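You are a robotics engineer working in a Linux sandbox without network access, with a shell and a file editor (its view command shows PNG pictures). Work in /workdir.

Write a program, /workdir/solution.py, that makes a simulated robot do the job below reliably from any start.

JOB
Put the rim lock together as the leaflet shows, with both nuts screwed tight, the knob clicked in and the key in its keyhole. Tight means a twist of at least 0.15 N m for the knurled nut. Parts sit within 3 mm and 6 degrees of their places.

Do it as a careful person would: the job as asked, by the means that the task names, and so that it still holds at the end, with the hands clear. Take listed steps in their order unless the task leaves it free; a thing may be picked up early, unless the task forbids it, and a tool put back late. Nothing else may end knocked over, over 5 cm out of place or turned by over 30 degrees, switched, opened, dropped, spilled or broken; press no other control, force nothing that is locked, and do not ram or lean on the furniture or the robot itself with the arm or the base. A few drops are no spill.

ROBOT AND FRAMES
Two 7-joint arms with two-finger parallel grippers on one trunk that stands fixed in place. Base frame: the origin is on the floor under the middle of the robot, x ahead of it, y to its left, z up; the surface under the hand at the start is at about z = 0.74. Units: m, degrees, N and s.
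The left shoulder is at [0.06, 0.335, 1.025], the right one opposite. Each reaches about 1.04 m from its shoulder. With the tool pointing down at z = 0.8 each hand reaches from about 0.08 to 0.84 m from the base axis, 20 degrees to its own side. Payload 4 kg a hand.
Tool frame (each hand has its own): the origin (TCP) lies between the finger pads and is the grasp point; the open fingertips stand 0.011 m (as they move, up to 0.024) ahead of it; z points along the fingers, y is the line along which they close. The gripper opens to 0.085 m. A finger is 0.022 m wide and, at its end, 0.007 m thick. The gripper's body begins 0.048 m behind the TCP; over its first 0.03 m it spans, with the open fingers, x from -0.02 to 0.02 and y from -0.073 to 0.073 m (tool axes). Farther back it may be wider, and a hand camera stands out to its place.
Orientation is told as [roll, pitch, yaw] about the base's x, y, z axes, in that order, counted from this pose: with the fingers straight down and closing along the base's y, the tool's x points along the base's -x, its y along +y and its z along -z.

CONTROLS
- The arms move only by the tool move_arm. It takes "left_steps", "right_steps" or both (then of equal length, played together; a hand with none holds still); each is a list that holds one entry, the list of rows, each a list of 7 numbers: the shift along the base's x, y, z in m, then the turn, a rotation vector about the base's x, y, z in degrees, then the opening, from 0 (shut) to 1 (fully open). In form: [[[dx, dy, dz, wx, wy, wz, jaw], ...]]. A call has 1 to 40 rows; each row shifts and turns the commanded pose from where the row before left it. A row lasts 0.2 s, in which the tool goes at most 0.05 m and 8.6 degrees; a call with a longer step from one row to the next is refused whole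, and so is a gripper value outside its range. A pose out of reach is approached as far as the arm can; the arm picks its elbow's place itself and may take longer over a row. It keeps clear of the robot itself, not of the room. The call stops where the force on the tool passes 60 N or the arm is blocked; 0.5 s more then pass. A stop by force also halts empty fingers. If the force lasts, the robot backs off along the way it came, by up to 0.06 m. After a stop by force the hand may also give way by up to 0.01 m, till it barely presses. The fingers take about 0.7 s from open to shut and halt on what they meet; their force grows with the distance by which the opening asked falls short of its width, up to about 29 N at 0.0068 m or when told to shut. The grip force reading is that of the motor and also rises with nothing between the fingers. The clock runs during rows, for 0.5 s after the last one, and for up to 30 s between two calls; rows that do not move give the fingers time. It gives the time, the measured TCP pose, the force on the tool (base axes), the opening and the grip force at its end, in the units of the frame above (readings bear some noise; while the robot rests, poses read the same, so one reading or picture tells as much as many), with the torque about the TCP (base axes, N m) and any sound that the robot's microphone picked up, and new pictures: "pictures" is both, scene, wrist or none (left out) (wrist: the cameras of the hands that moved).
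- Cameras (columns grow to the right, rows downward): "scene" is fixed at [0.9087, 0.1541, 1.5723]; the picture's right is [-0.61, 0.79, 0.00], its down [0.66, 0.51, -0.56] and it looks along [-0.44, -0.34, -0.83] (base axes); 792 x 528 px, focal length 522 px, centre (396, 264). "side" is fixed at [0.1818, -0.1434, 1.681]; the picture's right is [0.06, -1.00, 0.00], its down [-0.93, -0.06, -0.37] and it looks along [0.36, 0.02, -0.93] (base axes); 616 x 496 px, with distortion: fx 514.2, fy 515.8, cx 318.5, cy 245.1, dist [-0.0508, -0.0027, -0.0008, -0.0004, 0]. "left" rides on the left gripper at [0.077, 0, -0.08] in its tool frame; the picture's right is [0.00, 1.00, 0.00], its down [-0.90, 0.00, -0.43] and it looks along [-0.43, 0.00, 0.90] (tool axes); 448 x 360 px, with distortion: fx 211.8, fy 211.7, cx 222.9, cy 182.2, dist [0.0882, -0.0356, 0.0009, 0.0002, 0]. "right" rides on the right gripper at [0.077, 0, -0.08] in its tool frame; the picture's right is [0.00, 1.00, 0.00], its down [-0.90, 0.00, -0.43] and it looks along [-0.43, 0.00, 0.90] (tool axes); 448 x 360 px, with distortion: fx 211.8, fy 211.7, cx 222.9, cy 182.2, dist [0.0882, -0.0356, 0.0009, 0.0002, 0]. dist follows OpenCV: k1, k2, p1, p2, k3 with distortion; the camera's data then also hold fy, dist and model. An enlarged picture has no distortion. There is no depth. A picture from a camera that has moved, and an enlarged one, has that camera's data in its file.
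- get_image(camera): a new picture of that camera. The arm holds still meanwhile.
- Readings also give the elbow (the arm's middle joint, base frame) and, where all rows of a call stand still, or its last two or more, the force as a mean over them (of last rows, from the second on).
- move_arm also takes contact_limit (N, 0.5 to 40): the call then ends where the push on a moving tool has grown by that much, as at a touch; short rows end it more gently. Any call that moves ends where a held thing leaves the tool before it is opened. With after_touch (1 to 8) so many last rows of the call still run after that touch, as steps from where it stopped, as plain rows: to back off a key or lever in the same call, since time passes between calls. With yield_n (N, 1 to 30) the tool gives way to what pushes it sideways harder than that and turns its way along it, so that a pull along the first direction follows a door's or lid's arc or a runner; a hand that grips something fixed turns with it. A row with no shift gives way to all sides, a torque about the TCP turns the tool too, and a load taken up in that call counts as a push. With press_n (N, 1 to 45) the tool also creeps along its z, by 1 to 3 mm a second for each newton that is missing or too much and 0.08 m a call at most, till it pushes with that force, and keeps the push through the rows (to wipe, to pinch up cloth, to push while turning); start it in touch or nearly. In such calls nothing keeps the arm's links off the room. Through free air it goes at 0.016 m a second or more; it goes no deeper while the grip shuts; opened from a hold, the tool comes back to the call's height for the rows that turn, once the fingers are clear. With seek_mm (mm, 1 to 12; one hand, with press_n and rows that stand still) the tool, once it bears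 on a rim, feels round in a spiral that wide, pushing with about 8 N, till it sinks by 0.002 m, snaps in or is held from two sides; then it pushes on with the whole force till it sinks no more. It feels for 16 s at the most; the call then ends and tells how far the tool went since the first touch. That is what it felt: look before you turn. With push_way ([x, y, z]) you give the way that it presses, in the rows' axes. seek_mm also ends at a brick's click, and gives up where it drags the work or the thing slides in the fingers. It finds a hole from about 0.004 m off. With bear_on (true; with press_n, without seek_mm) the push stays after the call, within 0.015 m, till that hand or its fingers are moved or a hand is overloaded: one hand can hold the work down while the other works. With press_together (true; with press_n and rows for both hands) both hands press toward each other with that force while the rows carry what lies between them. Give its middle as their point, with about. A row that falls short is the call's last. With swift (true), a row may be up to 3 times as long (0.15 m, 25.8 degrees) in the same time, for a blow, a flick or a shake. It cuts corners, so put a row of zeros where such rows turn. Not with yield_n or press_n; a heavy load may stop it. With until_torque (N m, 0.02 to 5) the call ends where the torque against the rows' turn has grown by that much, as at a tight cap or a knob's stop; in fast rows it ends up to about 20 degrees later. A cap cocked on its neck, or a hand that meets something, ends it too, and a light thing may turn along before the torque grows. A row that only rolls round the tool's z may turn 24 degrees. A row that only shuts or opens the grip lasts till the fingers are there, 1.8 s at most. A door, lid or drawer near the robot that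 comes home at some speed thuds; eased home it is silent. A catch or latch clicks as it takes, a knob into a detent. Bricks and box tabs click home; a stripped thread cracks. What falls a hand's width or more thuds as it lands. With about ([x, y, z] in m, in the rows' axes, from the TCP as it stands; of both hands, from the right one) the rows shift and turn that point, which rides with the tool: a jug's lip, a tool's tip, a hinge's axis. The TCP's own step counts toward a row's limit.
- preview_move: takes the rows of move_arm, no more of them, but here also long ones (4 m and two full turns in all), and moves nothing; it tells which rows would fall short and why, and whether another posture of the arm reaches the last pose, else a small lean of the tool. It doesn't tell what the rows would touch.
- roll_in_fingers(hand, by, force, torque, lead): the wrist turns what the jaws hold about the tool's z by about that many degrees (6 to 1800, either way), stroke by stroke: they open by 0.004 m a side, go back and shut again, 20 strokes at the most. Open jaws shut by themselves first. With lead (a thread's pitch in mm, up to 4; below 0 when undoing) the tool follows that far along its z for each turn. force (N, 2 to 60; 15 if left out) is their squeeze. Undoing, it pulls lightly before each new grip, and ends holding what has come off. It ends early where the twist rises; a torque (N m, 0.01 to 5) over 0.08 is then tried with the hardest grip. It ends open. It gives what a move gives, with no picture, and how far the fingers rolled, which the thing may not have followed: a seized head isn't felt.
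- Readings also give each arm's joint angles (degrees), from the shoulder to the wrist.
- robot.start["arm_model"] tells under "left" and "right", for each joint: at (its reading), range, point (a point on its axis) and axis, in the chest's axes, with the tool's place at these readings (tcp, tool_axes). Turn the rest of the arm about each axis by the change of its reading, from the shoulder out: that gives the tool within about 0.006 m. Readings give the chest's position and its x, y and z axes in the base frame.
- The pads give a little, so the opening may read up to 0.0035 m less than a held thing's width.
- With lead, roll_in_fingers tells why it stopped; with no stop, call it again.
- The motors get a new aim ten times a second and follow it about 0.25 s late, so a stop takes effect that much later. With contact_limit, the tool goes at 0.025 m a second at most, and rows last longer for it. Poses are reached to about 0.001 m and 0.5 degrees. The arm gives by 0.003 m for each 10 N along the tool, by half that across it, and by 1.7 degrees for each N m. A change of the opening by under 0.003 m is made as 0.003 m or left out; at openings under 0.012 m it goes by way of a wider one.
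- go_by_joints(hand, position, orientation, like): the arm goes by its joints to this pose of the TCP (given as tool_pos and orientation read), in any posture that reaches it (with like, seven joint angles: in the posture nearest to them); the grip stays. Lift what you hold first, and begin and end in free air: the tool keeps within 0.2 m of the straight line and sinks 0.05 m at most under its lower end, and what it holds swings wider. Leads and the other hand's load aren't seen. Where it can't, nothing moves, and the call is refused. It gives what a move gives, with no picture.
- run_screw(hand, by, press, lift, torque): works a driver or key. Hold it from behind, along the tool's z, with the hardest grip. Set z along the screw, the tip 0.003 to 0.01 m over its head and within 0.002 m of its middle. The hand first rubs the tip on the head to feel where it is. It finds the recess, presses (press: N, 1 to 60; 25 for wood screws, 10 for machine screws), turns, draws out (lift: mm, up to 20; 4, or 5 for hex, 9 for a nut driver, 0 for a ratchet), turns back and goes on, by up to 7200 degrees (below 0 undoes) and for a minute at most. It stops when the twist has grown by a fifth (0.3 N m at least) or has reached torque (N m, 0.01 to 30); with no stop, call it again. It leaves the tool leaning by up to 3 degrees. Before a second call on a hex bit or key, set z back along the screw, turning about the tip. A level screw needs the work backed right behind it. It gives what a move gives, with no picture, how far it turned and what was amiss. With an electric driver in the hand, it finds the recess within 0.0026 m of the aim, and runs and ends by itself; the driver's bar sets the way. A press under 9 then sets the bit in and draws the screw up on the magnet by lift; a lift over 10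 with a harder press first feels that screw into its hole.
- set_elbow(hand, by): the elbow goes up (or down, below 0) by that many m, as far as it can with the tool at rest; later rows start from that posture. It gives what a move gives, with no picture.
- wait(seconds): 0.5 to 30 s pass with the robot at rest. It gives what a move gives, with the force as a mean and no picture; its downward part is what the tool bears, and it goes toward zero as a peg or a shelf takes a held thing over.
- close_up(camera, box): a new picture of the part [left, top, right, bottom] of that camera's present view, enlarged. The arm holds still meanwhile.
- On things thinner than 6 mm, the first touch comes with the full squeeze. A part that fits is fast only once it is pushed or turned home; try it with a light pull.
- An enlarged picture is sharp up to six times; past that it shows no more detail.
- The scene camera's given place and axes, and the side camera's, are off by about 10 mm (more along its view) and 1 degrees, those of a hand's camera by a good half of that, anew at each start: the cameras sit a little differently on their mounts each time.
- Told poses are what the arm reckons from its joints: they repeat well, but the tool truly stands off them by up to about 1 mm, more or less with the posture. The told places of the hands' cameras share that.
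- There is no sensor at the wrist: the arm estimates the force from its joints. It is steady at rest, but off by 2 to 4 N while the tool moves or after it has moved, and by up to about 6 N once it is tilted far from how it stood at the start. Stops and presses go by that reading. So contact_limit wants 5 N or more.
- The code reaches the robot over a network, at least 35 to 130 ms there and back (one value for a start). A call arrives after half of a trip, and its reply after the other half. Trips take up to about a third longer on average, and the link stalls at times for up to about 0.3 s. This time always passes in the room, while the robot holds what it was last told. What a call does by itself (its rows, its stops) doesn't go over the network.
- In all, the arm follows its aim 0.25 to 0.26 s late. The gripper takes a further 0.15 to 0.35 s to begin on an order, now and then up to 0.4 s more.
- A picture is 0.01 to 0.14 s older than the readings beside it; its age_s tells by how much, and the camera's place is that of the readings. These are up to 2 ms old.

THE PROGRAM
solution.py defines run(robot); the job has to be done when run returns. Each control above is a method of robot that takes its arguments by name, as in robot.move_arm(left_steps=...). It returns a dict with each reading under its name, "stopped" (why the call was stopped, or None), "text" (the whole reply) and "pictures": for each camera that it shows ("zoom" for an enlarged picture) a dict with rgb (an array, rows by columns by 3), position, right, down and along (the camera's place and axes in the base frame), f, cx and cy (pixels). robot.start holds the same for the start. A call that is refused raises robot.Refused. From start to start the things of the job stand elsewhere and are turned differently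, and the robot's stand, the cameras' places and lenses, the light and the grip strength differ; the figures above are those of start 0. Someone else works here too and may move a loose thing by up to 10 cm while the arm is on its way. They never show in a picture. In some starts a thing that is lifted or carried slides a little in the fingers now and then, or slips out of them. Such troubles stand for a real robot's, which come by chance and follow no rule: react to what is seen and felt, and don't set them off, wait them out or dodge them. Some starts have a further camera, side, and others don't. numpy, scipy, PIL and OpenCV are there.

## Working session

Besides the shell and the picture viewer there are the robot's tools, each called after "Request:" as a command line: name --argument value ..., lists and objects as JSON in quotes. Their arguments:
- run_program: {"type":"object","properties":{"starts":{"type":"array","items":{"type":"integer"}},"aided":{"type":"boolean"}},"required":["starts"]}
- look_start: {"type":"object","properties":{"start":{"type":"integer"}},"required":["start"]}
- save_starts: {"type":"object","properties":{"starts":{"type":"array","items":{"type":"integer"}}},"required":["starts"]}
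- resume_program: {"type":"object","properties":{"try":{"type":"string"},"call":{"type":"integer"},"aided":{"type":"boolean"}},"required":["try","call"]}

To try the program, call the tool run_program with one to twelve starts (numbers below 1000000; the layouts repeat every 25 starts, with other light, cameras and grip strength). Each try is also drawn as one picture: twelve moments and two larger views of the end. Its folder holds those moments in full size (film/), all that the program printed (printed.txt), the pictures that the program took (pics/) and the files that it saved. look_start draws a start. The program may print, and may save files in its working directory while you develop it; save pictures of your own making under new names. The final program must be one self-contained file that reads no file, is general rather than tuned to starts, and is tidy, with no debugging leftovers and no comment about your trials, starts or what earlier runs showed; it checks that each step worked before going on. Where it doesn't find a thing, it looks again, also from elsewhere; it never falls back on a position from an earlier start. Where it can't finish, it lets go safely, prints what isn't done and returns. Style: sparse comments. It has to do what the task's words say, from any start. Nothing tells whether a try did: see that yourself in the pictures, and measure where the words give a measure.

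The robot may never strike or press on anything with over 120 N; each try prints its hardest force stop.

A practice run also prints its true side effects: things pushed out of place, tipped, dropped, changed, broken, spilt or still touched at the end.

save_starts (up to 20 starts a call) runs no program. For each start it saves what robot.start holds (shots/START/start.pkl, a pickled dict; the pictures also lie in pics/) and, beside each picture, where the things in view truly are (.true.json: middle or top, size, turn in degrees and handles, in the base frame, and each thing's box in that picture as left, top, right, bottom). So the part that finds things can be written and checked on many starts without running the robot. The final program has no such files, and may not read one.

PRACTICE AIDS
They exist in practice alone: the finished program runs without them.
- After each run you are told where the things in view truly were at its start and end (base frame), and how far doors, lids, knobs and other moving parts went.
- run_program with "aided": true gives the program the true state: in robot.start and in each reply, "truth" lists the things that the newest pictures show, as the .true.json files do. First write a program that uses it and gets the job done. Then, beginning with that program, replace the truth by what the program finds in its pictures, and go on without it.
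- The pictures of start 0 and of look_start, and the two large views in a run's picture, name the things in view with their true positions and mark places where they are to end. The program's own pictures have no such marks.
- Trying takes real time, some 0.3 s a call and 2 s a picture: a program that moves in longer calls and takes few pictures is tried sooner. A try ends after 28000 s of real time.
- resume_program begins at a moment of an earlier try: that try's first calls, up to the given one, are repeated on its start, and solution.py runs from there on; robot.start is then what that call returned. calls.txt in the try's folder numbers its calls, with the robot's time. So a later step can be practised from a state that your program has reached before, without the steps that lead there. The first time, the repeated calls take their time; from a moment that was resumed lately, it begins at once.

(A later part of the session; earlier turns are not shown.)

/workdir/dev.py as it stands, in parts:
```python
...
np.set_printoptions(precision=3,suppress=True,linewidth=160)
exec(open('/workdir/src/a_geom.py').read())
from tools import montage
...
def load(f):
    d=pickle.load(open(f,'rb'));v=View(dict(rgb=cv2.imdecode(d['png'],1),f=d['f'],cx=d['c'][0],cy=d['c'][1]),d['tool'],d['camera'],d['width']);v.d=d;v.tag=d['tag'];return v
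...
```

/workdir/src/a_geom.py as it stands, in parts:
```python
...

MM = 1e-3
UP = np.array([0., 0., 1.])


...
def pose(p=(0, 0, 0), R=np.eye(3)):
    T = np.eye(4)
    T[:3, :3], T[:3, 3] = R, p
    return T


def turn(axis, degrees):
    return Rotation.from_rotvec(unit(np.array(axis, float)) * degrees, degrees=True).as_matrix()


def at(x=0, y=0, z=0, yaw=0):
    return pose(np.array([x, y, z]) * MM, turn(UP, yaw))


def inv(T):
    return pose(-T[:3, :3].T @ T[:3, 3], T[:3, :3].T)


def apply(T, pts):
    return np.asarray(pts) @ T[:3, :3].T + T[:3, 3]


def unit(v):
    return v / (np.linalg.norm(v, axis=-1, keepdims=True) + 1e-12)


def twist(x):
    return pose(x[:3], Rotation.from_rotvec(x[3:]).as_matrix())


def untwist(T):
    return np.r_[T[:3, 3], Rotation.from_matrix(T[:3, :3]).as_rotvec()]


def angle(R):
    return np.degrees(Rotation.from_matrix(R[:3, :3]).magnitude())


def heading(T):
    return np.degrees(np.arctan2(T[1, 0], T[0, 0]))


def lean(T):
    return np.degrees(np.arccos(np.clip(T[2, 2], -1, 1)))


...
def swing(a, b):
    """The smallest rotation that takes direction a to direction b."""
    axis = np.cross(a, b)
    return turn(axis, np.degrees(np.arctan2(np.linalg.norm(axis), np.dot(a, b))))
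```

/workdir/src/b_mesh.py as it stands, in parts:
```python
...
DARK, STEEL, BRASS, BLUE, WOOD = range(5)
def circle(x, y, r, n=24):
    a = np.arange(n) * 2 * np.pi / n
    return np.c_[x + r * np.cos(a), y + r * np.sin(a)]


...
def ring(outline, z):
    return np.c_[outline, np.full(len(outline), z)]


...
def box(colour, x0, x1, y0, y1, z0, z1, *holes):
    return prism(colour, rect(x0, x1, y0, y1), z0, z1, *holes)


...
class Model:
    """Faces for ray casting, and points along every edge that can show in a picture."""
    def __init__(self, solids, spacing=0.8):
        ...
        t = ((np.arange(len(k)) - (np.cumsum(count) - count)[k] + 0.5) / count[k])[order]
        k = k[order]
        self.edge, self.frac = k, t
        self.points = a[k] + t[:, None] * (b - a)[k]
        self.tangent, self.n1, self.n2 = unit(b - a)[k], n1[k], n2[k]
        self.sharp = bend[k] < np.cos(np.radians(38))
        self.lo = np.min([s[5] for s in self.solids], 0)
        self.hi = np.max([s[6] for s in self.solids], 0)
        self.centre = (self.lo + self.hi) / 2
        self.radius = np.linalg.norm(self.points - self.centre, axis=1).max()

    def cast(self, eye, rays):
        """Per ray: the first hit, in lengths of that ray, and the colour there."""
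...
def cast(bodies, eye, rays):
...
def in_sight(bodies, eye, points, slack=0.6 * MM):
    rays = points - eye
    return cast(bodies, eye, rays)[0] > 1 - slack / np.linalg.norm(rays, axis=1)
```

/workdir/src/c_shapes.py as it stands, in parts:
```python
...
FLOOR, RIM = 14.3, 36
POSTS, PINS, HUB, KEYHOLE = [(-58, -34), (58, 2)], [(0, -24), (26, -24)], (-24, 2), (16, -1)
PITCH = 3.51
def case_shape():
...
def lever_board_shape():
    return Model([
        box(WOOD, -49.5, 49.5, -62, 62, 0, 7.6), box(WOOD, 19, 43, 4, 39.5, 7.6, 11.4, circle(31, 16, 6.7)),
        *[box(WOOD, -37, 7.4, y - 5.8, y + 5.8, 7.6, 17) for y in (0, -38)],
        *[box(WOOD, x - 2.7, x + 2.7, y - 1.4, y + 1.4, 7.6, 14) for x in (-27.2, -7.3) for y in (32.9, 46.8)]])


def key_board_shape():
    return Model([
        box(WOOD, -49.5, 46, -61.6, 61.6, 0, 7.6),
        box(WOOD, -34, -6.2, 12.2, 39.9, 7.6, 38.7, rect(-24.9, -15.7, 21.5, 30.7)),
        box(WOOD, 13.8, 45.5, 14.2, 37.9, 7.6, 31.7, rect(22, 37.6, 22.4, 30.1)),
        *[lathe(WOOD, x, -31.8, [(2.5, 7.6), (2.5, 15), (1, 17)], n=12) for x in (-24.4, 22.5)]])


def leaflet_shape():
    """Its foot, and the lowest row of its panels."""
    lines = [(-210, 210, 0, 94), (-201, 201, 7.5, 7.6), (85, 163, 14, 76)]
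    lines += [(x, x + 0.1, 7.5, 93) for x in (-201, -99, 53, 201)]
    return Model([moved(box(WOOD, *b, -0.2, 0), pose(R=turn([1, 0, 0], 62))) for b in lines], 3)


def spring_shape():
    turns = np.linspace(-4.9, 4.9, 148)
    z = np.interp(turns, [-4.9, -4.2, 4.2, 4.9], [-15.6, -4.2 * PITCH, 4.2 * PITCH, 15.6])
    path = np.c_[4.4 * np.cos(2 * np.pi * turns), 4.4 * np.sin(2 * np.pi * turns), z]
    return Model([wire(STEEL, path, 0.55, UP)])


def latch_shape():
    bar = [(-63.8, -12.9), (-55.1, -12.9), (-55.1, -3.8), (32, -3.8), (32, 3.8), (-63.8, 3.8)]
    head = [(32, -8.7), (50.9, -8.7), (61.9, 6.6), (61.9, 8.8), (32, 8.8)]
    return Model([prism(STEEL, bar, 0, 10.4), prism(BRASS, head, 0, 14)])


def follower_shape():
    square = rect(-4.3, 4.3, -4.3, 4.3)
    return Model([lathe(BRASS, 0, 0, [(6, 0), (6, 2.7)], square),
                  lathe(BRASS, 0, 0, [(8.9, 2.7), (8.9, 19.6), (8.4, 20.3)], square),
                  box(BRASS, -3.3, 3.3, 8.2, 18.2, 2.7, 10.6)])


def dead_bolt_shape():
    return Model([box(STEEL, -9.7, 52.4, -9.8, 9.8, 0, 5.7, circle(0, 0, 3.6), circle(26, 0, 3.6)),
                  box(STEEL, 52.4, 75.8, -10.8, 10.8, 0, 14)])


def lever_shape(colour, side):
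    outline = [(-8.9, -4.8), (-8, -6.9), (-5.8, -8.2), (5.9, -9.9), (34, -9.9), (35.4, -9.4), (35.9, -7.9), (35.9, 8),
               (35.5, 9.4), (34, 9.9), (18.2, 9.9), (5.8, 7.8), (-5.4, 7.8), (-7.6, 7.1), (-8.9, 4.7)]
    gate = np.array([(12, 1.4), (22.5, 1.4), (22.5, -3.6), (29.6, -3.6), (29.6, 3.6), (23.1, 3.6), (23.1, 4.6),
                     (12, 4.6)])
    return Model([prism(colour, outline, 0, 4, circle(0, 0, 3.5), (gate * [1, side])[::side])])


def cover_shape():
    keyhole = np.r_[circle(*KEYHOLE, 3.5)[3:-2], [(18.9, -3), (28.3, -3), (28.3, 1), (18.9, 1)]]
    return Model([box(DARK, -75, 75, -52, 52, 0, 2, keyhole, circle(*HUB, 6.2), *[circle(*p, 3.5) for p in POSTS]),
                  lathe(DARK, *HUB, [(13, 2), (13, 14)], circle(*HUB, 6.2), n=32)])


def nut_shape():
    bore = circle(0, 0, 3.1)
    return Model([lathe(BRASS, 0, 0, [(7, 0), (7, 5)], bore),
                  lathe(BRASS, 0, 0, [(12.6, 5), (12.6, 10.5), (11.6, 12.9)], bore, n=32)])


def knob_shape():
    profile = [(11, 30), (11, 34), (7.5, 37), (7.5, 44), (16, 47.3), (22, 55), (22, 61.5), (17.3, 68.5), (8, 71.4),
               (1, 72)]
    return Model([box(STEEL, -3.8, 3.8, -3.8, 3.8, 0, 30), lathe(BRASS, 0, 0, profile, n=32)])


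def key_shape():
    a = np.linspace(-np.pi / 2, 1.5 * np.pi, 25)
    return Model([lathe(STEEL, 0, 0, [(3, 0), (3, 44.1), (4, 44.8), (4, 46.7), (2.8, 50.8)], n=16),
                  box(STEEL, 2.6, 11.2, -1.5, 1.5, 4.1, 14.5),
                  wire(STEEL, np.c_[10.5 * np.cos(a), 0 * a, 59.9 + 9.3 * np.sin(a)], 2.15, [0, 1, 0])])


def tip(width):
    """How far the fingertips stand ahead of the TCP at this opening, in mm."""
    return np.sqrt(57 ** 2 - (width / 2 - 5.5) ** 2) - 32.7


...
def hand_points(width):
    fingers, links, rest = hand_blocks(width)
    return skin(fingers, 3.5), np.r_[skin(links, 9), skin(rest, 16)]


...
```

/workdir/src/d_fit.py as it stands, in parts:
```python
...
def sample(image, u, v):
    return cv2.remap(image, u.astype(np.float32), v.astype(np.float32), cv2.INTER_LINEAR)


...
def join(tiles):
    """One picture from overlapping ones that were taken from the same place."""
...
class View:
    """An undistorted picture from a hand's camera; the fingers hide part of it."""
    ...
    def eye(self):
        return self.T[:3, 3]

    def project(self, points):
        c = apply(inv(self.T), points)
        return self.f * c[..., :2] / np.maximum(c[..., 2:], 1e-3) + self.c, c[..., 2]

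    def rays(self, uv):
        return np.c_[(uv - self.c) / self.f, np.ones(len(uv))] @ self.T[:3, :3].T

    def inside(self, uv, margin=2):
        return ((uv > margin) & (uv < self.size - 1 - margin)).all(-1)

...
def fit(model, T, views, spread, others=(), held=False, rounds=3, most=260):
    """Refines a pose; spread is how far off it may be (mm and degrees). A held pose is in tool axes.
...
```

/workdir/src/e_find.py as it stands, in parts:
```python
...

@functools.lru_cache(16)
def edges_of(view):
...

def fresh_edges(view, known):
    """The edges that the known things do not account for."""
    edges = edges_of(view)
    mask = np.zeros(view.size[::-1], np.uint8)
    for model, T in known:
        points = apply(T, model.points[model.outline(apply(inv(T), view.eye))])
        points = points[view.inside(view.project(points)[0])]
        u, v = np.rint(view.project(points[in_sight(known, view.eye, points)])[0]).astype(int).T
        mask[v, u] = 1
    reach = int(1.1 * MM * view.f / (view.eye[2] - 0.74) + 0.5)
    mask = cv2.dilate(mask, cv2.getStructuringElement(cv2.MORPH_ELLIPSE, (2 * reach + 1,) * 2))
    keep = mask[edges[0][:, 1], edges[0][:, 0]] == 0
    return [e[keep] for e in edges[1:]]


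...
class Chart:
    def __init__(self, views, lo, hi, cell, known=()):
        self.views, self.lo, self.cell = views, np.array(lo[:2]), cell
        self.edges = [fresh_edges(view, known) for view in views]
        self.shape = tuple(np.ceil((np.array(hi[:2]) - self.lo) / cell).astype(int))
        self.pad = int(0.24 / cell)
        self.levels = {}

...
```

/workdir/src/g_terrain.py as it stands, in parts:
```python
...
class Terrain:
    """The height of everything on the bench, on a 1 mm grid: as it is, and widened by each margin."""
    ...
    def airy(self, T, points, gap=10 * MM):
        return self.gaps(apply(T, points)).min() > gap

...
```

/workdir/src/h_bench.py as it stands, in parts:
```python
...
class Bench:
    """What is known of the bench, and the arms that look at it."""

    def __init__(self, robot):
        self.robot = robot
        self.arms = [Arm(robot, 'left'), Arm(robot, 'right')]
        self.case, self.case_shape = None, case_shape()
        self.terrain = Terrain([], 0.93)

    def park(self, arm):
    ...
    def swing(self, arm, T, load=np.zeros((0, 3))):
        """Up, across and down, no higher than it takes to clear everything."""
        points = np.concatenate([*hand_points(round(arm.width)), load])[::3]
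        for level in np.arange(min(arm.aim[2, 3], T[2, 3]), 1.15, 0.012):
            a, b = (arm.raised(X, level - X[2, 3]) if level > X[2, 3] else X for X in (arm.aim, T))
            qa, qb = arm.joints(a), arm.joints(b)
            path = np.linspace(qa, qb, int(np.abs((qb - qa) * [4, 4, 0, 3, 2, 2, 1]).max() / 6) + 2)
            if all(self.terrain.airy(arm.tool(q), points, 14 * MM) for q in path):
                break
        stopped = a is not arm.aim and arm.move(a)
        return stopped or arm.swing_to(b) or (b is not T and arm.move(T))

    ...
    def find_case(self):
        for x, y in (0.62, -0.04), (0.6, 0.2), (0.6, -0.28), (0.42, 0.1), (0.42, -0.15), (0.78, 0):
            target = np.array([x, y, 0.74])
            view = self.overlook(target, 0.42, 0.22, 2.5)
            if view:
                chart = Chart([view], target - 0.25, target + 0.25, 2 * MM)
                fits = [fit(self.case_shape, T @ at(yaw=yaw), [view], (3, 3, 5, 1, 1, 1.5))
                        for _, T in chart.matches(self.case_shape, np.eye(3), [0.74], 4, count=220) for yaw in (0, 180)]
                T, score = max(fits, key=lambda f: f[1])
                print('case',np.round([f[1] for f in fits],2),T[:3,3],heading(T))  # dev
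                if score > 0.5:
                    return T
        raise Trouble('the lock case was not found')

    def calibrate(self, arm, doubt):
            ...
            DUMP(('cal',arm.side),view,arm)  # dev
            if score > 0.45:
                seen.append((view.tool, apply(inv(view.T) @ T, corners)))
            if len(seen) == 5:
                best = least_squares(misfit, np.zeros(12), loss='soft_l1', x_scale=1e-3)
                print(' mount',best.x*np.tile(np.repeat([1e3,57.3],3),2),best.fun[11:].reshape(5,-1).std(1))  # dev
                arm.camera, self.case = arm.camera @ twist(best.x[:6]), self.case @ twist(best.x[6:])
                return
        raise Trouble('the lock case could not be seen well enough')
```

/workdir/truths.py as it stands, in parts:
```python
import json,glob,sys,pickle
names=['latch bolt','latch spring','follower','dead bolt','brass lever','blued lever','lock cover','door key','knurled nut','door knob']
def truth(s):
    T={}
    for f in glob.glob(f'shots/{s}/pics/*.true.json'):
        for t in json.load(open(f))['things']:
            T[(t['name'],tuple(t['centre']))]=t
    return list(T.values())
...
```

View /workdir/tmp/m.png

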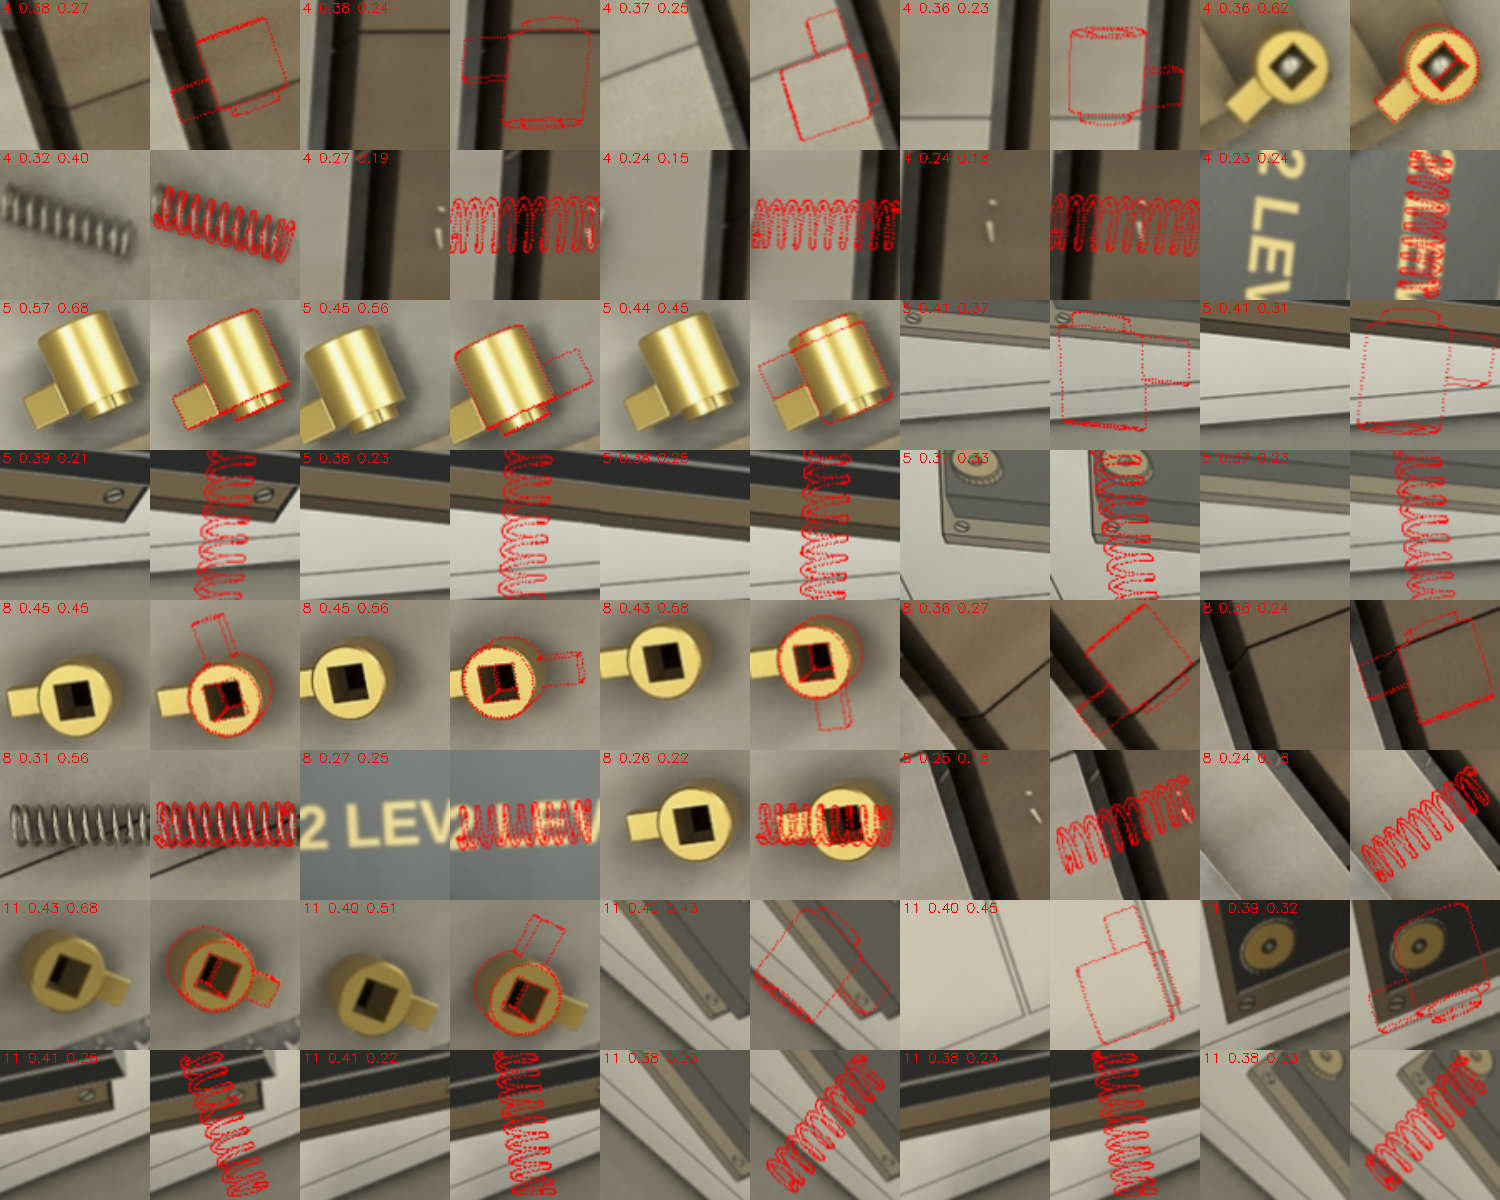

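```bash
cd /workdir; python3 - <<'E'
p='src/c_shapes.py';s=open(p).read()
s=s.replace('''def spring_shape():''','''def leaflet_room():
    """Steps that hold the whole leaflet."""
    return Model([box(WOOD, -215, 215, z * 0.53 - 5, 200, 0, z + 12) for z in range(0, 270, 12)], 50)


def surroundings():
    """Room for what stands on either side of the work place."""
    return Model([box(WOOD, -700, -286, -82, 82, 0, 78), box(WOOD, -700, -294, -162, -100, 0, 48),
                  box(WOOD, -700, -430, -260, 200, 0, 60), box(WOOD, 320, 700, 200, 500, 0, 280),
                  box(WOOD, 320, 700, -420, -275, 0, 150)], 50)


def spring_shape():''')
open(p,'w').write(s)

p='src/e_find.py';s=open(p).read()
s=s.replace('''def fresh_edges(view, known):
    """The edges that the known things do not account for."""''','''def fresh_edges(view, known, blinds):
    """The edges that the known things do not account for, and that the blinds do not cover."""''')
s=s.replace('''    keep = mask[edges[0][:, 1], edges[0][:, 0]] == 0
''','''    keep = (mask[edges[0][:, 1], edges[0][:, 0]] == 0) & np.isinf(cast(blinds, view.eye, edges[1])[0])
''')
s=s.replace('cell, known=()):','cell, known=(), blinds=()):').replace('fresh_edges(view, known) for','fresh_edges(view, known, blinds) for')
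s=s.replace('''    def __init__(self, views, lo, hi, cell, known=(), blinds=()):
        self.views, self.lo, self.cell = views, np.array(lo[:2]), cell
''','''    def __init__(self, views, corners, cell, known=(), blinds=()):
        self.views, self.lo, self.cell = views, corners.min(0)[:2], cell
''').replace('np.ceil((np.array(hi[:2]) - self.lo) / cell)','np.ceil((corners.max(0)[:2] - self.lo) / cell)')
s=s.replace('''        self.pad = int(0.24 / cell)
''','''        self.pad = int(0.11 / cell) + 40
''')
s=s.replace("@functools.lru_cache(16)","@functools.lru_cache(12)")
open(p,'w').write(s)

p='src/b_mesh.py';s=open(p).read()
s=s.replace('''        self.centre = (self.lo + self.hi) / 2
''','''        self.centre = (self.lo + self.hi) / 2
        self.corners = np.array(list(itertools.product(*zip(self.lo, self.hi))))
''')
open(p,'w').write(s)

p='src/a_geom.py';s=open(p).read()
s=s.replace('''MM = 1e-3
UP = np.array([0., 0., 1.])
''','''MM, BENCH = 1e-3, 0.74
X, Y, UP = np.eye(3)
''')
s=s.replace('''    axis = np.cross(a, b)
    return turn(axis, np.degrees(np.arctan2(np.linalg.norm(axis), np.dot(a, b))))
''','''    axis = np.cross(a, b)
    return turn(axis + 1e-9 * Y, np.degrees(np.arctan2(np.linalg.norm(axis), np.dot(a, b))))


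def around(points, margin):
    """The corners of the upright box that holds these points with a margin at the sides."""
    points = np.atleast_2d(points)
    grow = np.array([margin, margin, 0])
    return np.array(list(itertools.product(*zip(points.min(0) - grow, points.max(0) + grow))))
''')
open(p,'w').write(s)
E
sed -i 's/view.eye\[2\] - 0.74/view.eye[2] - BENCH/' src/e_find.py
cat > src/f_arm.py <<'E'
# The arms.

DOWNWARD = np.diag([-1., 1., -1.])
STROKE, REACH, TOUCH = 85.3, 0.726, 6


class Arm:
    def __init__(self, robot, side):
        self.robot, self.side, self.sign = robot, side, 1 if side == 'right' else -1
        start = robot.start
        model = start['arm_model'][side]
        chest = pose(start['chest position'], np.array(start['chest axes']).T)
        joints = apply(chest, [*model['point'], model['tcp']])
        self.shoulder = np.r_[joints[0, :2], joints[1, 2]]
        self.upper, self.fore, self.hand = np.linalg.norm(np.diff(joints[1::2], axis=0), axis=1)
        self.read(start)
        self.aim, self.jaw = self.T, 1
        self.home = pose([0.33, -0.55 * self.sign, 1.08], turn(UP, 90 * self.sign) @ DOWNWARD)
        self.lens = start['pictures'][side]
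        axes = Rotation.from_matrix(np.array([self.lens[k] for k in ('right', 'down', 'along')]).T)
        self.camera = inv(self.T) @ pose(self.lens['position'], axes.as_matrix())

    def read(self, reply):
        turned = Rotation.from_euler('xyz', reply[self.side + '_orientation'], degrees=True)
        self.T = pose(reply[self.side + '_tool_pos'], turned.as_matrix() @ DOWNWARD)
        self.width = reply[self.side + '_grip_width'] / MM
        self.force = np.array(reply[self.side + '_ft_force'])
        self.reply = reply
        return reply.get('stopped')

    @property
    def parked(self):
        return np.linalg.norm(self.T[:3, 3] - self.home[:3, 3]) < 0.02

    def wrist(self, T):
        return T[..., :3, 3] - self.hand * T[..., :3, 2] - self.shoulder

    def joints(self, T):
        """The elbow-up joint angles for one or many tool poses."""
        w = self.wrist(T)
        r, d = np.hypot(w[..., 0], w[..., 1]), np.linalg.norm(w, axis=-1)
        bend = np.arccos(np.clip((d ** 2 - self.upper ** 2 - self.fore ** 2) / (2 * self.upper * self.fore), -1, 1))
        lift = np.arctan2(r, w[..., 2]) - np.arctan2(self.fore * np.sin(bend), self.upper + self.fore * np.cos(bend))
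        azimuth = np.arctan2(w[..., 1], w[..., 0])
        M = Rotation.from_euler('ZY', np.stack([azimuth, lift + bend], -1)).inv().as_matrix() @ T[..., :3, :3]
        return np.degrees(np.stack([
            self.sign * azimuth, lift, 0 * lift, bend, -self.sign * np.arctan2(M[..., 1, 2], M[..., 0, 2]),
            np.arccos(np.clip(M[..., 2, 2], -1, 1)), -self.sign * np.arctan2(-M[..., 2, 1], M[..., 2, 0])], -1))

    def tool(self, q):
        def rotation(axes, *angles):
            return Rotation.from_euler(axes, np.stack(angles, -1), degrees=True).as_matrix()
        upper = rotation('ZY', self.sign * q[0], q[1])
        fore = rotation('ZY', self.sign * q[0], q[1] + q[3])
        R = fore @ rotation('ZYZ', -self.sign * q[4], q[5], 180 - self.sign * q[6])
        return pose(self.shoulder + self.upper * upper[:, 2] + self.fore * fore[:, 2] + self.hand * R[:, 2], R)

    def strain(self, T):
        """Zero for an easy posture, infinite for one out of reach."""
        q, d = np.abs(self.joints(T)), np.linalg.norm(self.wrist(T), axis=-1)
        able = ((d < REACH) & (q[..., 0] < 110) & (q[..., 3] < 138) & (q[..., 4] < 120) & (q[..., 5] > 12)
                & (q[..., 5] < 112) & (q[..., 6] < 163))
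        cost = (np.maximum(d - 0.67, 0) / 0.05) ** 2 + np.maximum(q[..., 6] - 135, 0) / 40 + (q[..., 4] / 90) ** 2
        return np.where(able, cost + np.maximum(28 - q[..., 5], 0) / 16, np.inf)

    def raised(self, T, by):
        """The pose lifted, and drawn in if the arm would fall short."""
        T = pose(UP * by) @ T
        w = self.wrist(T)
        spare = np.sqrt(max(REACH ** 2 - w[2] ** 2, 0)) - np.hypot(*w[:2]) - 1e-4
        return pose(min(spare, 0) * unit(w * [1, 1, 0])) @ T

    def rows(self, rows, **options):
        steps = {self.side + '_steps': [[[*map(float, row), float(self.jaw)] for row in rows]]}
        return self.read(self.robot.move_arm(**steps, pictures='none', **options))

    def move(self, T, step=20, **options):
        """Goes in a straight line, step mm a row; returns why it stopped early, if it did."""
        shift = T[:3, 3] - self.aim[:3, 3]
        spin = Rotation.from_matrix(T[:3, :3] @ self.aim[:3, :3].T).as_rotvec(degrees=True)
        n = int(np.ceil(max(np.linalg.norm(shift) / (step * MM), np.linalg.norm(spin) / 6, 1)))
        for first in range(0, n, 40):
            stopped = self.rows([np.r_[shift, spin] / n] * min(40, n - first), **options)
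            if stopped:
                LOG('   stopped:',stopped,'F',self.force)  # dev
                self.aim = pose(self.T[:3, 3], T[:3, :3] if np.linalg.norm(spin) < 1 else self.T[:3, :3])
                return stopped
        self.aim = T
        return None

    def shift(self, by, step=20, **options):
        return self.move(pose(by) @ self.aim, step, **options)

    def feel(self, by, step=3):
        """Shifts until something is touched."""
        return self.shift(by, step, contact_limit=TOUCH)

    def trim(self, T, point=np.zeros(3)):
        """Takes up what the joints' friction leaves of the way to T, at this point of the tool."""
        for _ in range(5):
            miss, skew = apply(T, point) - apply(self.T, point), T[:3, :3] @ self.T[:3, :3].T
            LOG('   trim',miss*1e3,Rotation.from_matrix(skew).as_rotvec(degrees=True))  # dev
            if np.hypot(*miss[:2]) < 0.25 * MM and abs(miss[2]) < 0.8 * MM and angle(skew) < 0.3:
                break
            self.move(pose(self.aim[:3, 3] + T[:3, 3] - self.T[:3, 3], skew @ self.aim[:3, :3]), 5)

    def swing_to(self, T):
        orientation = Rotation.from_matrix(T[:3, :3] @ DOWNWARD).as_euler('xyz', degrees=True)
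        try:
            stopped = self.read(self.robot.go_by_joints(hand=self.side, position=T[:3, 3].tolist(),
                                                        orientation=orientation.tolist(), like=self.joints(T).tolist()))
        except self.robot.Refused as why:
            LOG('   REFUSED',why)  # dev
            path = np.linspace(self.joints(self.aim), self.joints(T), 7)[1:-1]
            return next(filter(None, map(self.move, [*map(self.tool, path), T])), None)
        if stopped:LOG('   swing stopped:',stopped)  # dev
        self.aim = self.T if stopped else T
        return stopped

    def open(self, width):
        self.jaw = np.clip(width / STROKE, 0, 1)
        self.rows([np.zeros(6)])

    def vantages(self, target, distance, tilts, aside=0):
        """Reachable poses from which the camera sees target clear of the fingers, with their costs and sight lines."""
        grid = np.array(list(itertools.product(tilts, range(0, 360, 30), range(0, 360, 20), (5, 15), [aside])))
        grid = grid[(grid[:, 0] > 0) | (grid[:, 1] == 0)]
        sight = Rotation.from_euler('ZYZ', grid[:, [1, 0, 2]], degrees=True).as_matrix() @ DOWNWARD
        T = np.tile(np.eye(4), (len(sight), 1, 1))
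        T[:, :3, :3] = sight @ Rotation.from_euler('yx', grid[:, 3:], degrees=True).as_matrix()
        T[:, :3, 3] = target - distance * sight[:, :, 2] - T[:, :3, :3] @ self.camera[:3, 3]
        cost = self.strain(T) + np.abs(self.joints(T) - self.joints(self.T)).max(1) / 150
        ok = np.isfinite(cost)
        return T[ok], cost[ok], sight[ok, :, 2]

    def photo(self, points, zoom):
        """A view of these points, enlarged at least so much and joined from as many pictures as it takes."""
        lens = self.lens
        size = np.array(lens['rgb'].shape[1::-1])
        K = np.array([[lens['f'], 0, lens['cx']], [0, lens.get('fy', lens['f']), lens['cy']], [0, 0, 1]])
        seen = apply(inv(self.T @ self.camera), points)
        seen = np.clip(seen / np.maximum(seen[:, 2:], 0.01), -1.1, 1.1)
        uv = cv2.projectPoints(seen, np.zeros(3), np.zeros(3), K, np.array(lens.get('dist', np.zeros(5))))[0][:, 0]
        uv = np.clip(uv, 0, size)
        half = size / max(zoom, min(5, *0.99 * size / (np.ptp(uv, axis=0) + 1))) / 2
        spans = []
        for lo, hi, h, full in zip(uv.min(0), uv.max(0), half, size):
            n = max(1, int(np.ceil((hi - lo - 0.2 * h) / (1.8 * h))))
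            spans.append(np.clip(np.linspace(lo + h, hi - h, n) if n > 1 else [(lo + hi) / 2], h, full - h))
        self.read(self.robot.wait(seconds=0.5))
        tiles = [self.robot.close_up(camera=self.side, box=np.r_[c - half, c + half].tolist())['pictures']['zoom']
                 for c in itertools.product(*spans)]
        return View(join(tiles), self.T, self.camera, self.width)


E
cat > src/h_parts.py <<'E'
# The parts, and the ways to take hold of them.

class Part:
    """goal: its place in the case. entry: the height above that at which it is lined up, in mm.

    sites: where to pinch it, as (point, width, line of closing or None for any across z, depths of the fingertips
    under the point, cost). rests: the ways it can lie, as its upward direction, the right way first.
    twins: turns that change nothing at the goal. alikes: other poses that look nearly the same.
    """

    def __init__(self, name, shape, goal, entry, sites, rests, twins=(np.eye(4),), alikes=(), rolls=False,
                 lead_in=0, drop=0, steepest=55):
        self.name, self.shape, self.goal, self.entry, self.sites = name, shape, goal, entry * MM, sites
        self.rests, self.twins, self.alikes, self.rolls = unit(np.array(rests, float)), twins, alikes, rolls
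        self.lead_in, self.drop, self.steepest = lead_in * MM, drop * MM, steepest
        self.T, self.placed, self.tried = None, False, []

    @property
    def centre(self):
        return apply(self.T, self.shape.centre)

    @property
    def points(self):
        return apply(self.T, self.shape.points[:800])

    def lying(self, rest):
        """The pose at rest on a floor at the origin, rolled no more than it has to be."""
        if self.rolls:
            rest = turn(UP, np.degrees(np.arctan2(self.T[2, 1], self.T[2, 0]))) @ rest
        R = swing(rest, UP)
        return pose(-R @ self.shape.centre * [1, 1, 0] - UP * (self.shape.points @ rest).min(), R)

    def grips(self, up):
        """Tool poses in the part's frame, with their widths and costs, when this direction of it points up."""
        floor = UP if up[2] > 0.75 else up
        level = unit(np.cross(UP, up) + 1e-6 * Y)
        pitches = np.radians(np.arange(0, 360, 9))[:, None]
        found = []
        for point, width, closing, depths, cost in self.sites:
            for y in [turn(UP, a) @ level for a in range(0, 360, 15)] if closing is None else [closing, -closing]:
                first = X if y[2] else UP
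                for z in first * np.cos(pitches) + np.cross(y, first) * np.sin(pitches):
                    if abs(y @ up) > 0.4 or max(z @ up, z @ floor) > -0.55:
                        continue
                    x = np.cross(y, z)
                    slope = abs(x @ floor) + 1e-6
                    for k, depth in enumerate(depths):
                        # A slanted finger holds the part near its lower corner.
                        aside = max(0, 11 - 0.4 * depth / slope) if slope > 0.08 else 0
                        past = (depth - (11 - aside) * slope) / -(z @ floor)
                        origin = point + (past - tip(width)) * z + aside * np.sign(x @ floor) * x
                        found.append((pose(origin * MM, np.c_[x, y, z]), width, cost + 0.6 * k))
        return [np.array(column) for column in zip(*found)] if found else [np.zeros((0, 4, 4)), [], np.zeros(0)]

    def fits(self, grip, width):
        """Whether nothing else of the part gets in the fingers' way."""
        x, y, z = (apply(inv(grip), self.shape.points[:1500]) / MM).T
        return np.abs(y[(np.abs(x) < 11.7) & (z < tip(width) + 0.7)]).max(initial=0) < width / 2 + 0.7


def kit():
    """The parts in the leaflet's order."""
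    def spins(step):
        return [at(yaw=a) for a in range(0, 360, step)]

    def lever(name, colour, side, z, entry):
        sites = [((x, 0, 2), 19.8, Y, (1.4, 0.6), c) for x, c in ((22, 0), (14, 0.5))]
        return Part(name, lever_shape(colour, side), at(*PINS[0], z), entry, sites, [UP, -UP])

    def nut(post):
        return Part('knurled nut', nut_shape(), at(*post, 38), 11, [((0, 0, 8.5), 25.2, None, (5, 3, 1), 0)],
                    [UP, X, -UP], spins(30), rolls=True, steepest=2.5)

    screws = [at(0, 0, PITCH * a / 360, a) for a in range(-360, 361, 45) if a]
    flip = pose(R=turn(X, 180))
    return [
        Part('latch spring', spring_shape(), at(-53.4, 27.1, 19.3) @ pose(R=turn(Y, 90)), 6,
             [((0, 0, z), 10, None, (2.8, 1.8), abs(z) / 4) for z in (0, -7, 7)], [X, UP],
             [T @ F for T in spins(10) for F in (np.eye(4), flip)], screws, rolls=True, drop=4.6),
        Part('latch bolt', latch_shape(), at(25.8, 27.1, FLOOR), 10,
             [((x, 0, 5.2), 7.6, Y, (3.7, 1.7), abs(x - 8) / 15) for x in (8, -4, 18, -18)]
             + [((42, 0, 9), 17.5, Y, (6, 2), 3), ((8, 0, 5.2), 10.4, UP, (3,), 0)],
             [UP, Y, -Y, -UP], lead_in=4),
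        Part('follower', follower_shape(), at(*HUB, 11.6, 1.5), 15,
             [((0, 0, 17), 17.8, None, (2.9,), 0), ((0, 0, 15.5), 17.8, None, (7, 4.5), 0.5)],
             [UP, (0.95, -0.32, 0), (-0.95, -0.32, 0), -UP], alikes=spins(90)[1:]),
        Part('dead bolt', dead_bolt_shape(), at(*PINS[0], FLOOR), 19,
             [((x, 0, 2.85), 19.6, Y, (1.7,), abs(x - 40) / 15) for x in (40, 30, 18)]
             + [((64, 0, 8), 21.6, Y, (6, 2), 1.5), ((64, 0, 7), 14, UP, (7,), 0)],
             [UP, Y, -Y, (0.12, 0, -1)]),
        lever('brass lever', BRASS, 1, 20, 13), lever('blued lever', BLUE, -1, 24, 9),
        Part('lock cover', cover_shape(), at(0, 0, RIM), 13,
             [((*HUB, 8), 26, turn(UP, a) @ X, (4.8,), abs(a) / 40) for a in range(-75, 91, 15)], [UP], steepest=20),
        nut(POSTS[0]), nut(POSTS[1]),
        Part('door knob', knob_shape(), at(*HUB, 20), 33,
             [((0, 0, 58.2), 44, None, (16, 11), 0), ((0, 0, 17), 10.7, None, (5, 3), 5)],
             [(0.95, 0, 0.31), UP, -UP], spins(90), [at(yaw=a) for a in (-30, -15, 15, 30, 45)], rolls=True),
        Part('door key', key_shape(), at(*KEYHOLE, 12), 29, [((0, 0, 59.9), 4.3, Y, (9, 6), 0), ((0, 0, 33), 6, X, (2,), 3)],
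             [UP, Y, -Y], steepest=50)]


E
cat > src/i_bench.py <<'E'
# Looking at the bench.

class Trouble(Exception):
    pass


class Bench:
    """What is known of the bench, and the arms that look at it."""

    def __init__(self, robot):
        self.arms = [Arm(robot, 'left'), Arm(robot, 'right')]
        self.parts = kit()
        self.case, self.case_shape = None, case_shape()
        self.fixtures, self.blinds = [], []
        self.terrain = Terrain([], 0.93)

    def bodies(self, but=None):
        return self.fixtures + [(p.shape, p.T) for p in self.parts if p is not but and p.T is not None]

    def near(self, part, reach=0.06):
        """The things that might hide some of this part."""
        return [(model, T) for model, T in self.bodies(part)
                if np.linalg.norm(apply(T, model.centre) - part.centre) < model.radius + part.shape.radius + reach]

    def map(self, but=None):
        self.terrain = Terrain(self.bodies(but) + self.blinds, BENCH)

    def park(self, arm):
        if not arm.parked:
            self.swing(arm, arm.home)

    def travel(self, arm, T, load=np.zeros((0, 3))):
        self.park(self.arms[arm is self.arms[0]])
        return self.swing(arm, T, load)

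    def swing(self, arm, T, load=np.zeros((0, 3))):
        """Up, across and down, no higher than it takes to clear everything."""
        points = np.concatenate([*hand_points(round(arm.width)), load])[::3]
        for level in np.arange(min(arm.aim[2, 3], T[2, 3]), 1.15, 0.008):
            a, b = (arm.raised(P, level - P[2, 3]) if level > P[2, 3] else P for P in (arm.aim, T))
            qa, qb = arm.joints(a), arm.joints(b)
            path = np.linspace(qa, qb, int(np.abs((qb - qa) * [4, 4, 0, 3, 2, 2, 1]).max() / 6) + 2)
            if all(self.terrain.airy(arm.tool(q), points, 12 * MM) for q in path):
                break
        stopped = a is not arm.aim and arm.move(a)
        return stopped or arm.swing_to(b) or (b is not T and arm.move(T))

    def go_to_see(self, options):
        """Takes the cheapest of these (cost, arm, pose) that has room."""
        for _, arm, T in sorted(options, key=lambda o: o[0]):
            if self.terrain.airy(T, np.concatenate(hand_points(round(arm.width))), 15 * MM):
                self.travel(arm, T)
                return arm
        raise Trouble('there is no room to look')

    def overlook(self, target, height, half, zoom):
        """A view from above of the square around target."""
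        options = []
        for arm in self.arms:
            poses, costs, lines = arm.vantages(target, height, (0, 10, 20, 30, 40))
            costs += np.degrees(np.arccos(np.minimum(-lines[:, 2], 1))) / 10
            options += [(cost, arm, T) for cost, T in zip(costs, poses)]
        return self.go_to_see(options).photo(target + ring(circle(0, 0, half), 0), zoom)

    def find_case(self):
        for x, y in (0.62, -0.04), (0.6, 0.2), (0.6, -0.28), (0.42, 0.1), (0.42, -0.15), (0.76, 0):
            target = np.array([x, y, BENCH])
            view = self.overlook(target, 0.42, 0.22, 2.5)
            matches = Chart([view], around(target, 0.25), 2 * MM).matches(
                self.case_shape, np.eye(3), BENCH + np.array([-0.012, 0, 0.012]), 3, count=220)
            T, score = max((fit(self.case_shape, T @ at(yaw=yaw), [view], (3, 3, 5, 1, 1, 1.5))
                            for _, T in matches for yaw in (0, 180)), key=lambda f: f[1])
            LOG('case',round(score,2),T[:3,3],heading(T))  # dev
            if score > 0.53:
                return T
        raise Trouble('the lock case was not found')

    def sightings(self, arm):
        """The case's corners as this hand's camera sees them in unlike postures."""
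        model, seen, turns = self.case_shape, [], []
        for distance, aside in ((0.34, 20), (0.21, -12), (0.34, -20), (0.21, 12), (0.3, 0)) * 2:
            poses, costs, _ = arm.vantages(apply(self.case, model.centre), distance, (0, 15, 30, 42), aside)
            if turns:
                costs -= 2 * np.min([(R.inv() * Rotation.from_matrix(poses[:, :3, :3])).magnitude()
                                     + 2 * np.linalg.norm(poses[:, :3, 2] - R.as_matrix()[:, 2], axis=1)
                                     for R in turns], 0)
            self.go_to_see([(cost, arm, T) for cost, T in zip(costs, poses)])
            turns.append(Rotation.from_matrix(arm.T[:3, :3]))
            view = arm.photo(around(apply(self.case, model.corners), 8 * MM), 2.6)
            (_, T), = Chart([view], around(self.case[:3, 3], 0.125), MM).matches(
                model, np.eye(3), self.case[2, 3] + np.arange(-12, 13, 4) * MM, 1,
                heading(self.case) + np.arange(-2, 3), 220)
            T, score = fit(model, T, [view], (1.5, 1.5, 3, 0.8, 0.8, 0.7), rounds=4, most=500)
            LOG(' cal',arm.side,round(score,2),T[:3,3]*1e3,round(heading(T),2),round(lean(T),2))  # dev
            if score > 0.5:
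                seen.append((arm, view.tool, apply(inv(view.T) @ T, model.corners)))
            if len(seen) == 5:
                return seen
        raise Trouble('the lock case could not be seen well enough')

    def calibrate(self):
        """Finds where the cameras truly sit on the hands, and with that where the case is."""
        seen = [s for arm in self.arms for s in self.sightings(arm)]

        def misfit(x):
            case, mounts = self.case @ twist(x[:6]), dict(zip(self.arms, x[6:].reshape(2, 6)))
            errors = [(case[2, 3] - BENCH) / (0.5 * MM), case[2, :2] / 0.001]
            errors += [m / [0.004, 0.004, 0.01, 0.01, 0.01, 0.01] for m in mounts.values()]
            for arm, tool, points in seen:
                error = apply(inv(tool @ arm.camera @ twist(mounts[arm])) @ case, self.case_shape.corners) - points
                error -= 0.6 * unit(points) * (error * unit(points)).sum(1, keepdims=True)
                errors.append(error.ravel() / (0.6 * MM))
            return np.hstack(errors)

        best = least_squares(misfit, np.zeros(18), loss='soft_l1', x_scale=1e-3)
        self.case = self.case @ twist(best.x[:6])
        for arm, mount in zip(self.arms, best.x[6:].reshape(2, 6)):
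            arm.camera = arm.camera @ twist(mount)
        LOG(' mounts',best.x[6:]*np.tile(np.repeat([1e3,57.3],3),2),best.fun[15:].reshape(10,-1).std(1),'case',self.case[:3,3]*1e3,heading(self.case),lean(self.case))  # dev

    def spot(self, u, v):
        return apply(self.case, np.array([u, v, 0]) * MM)

    def find_leaflet(self, views):
        model = leaflet_shape()
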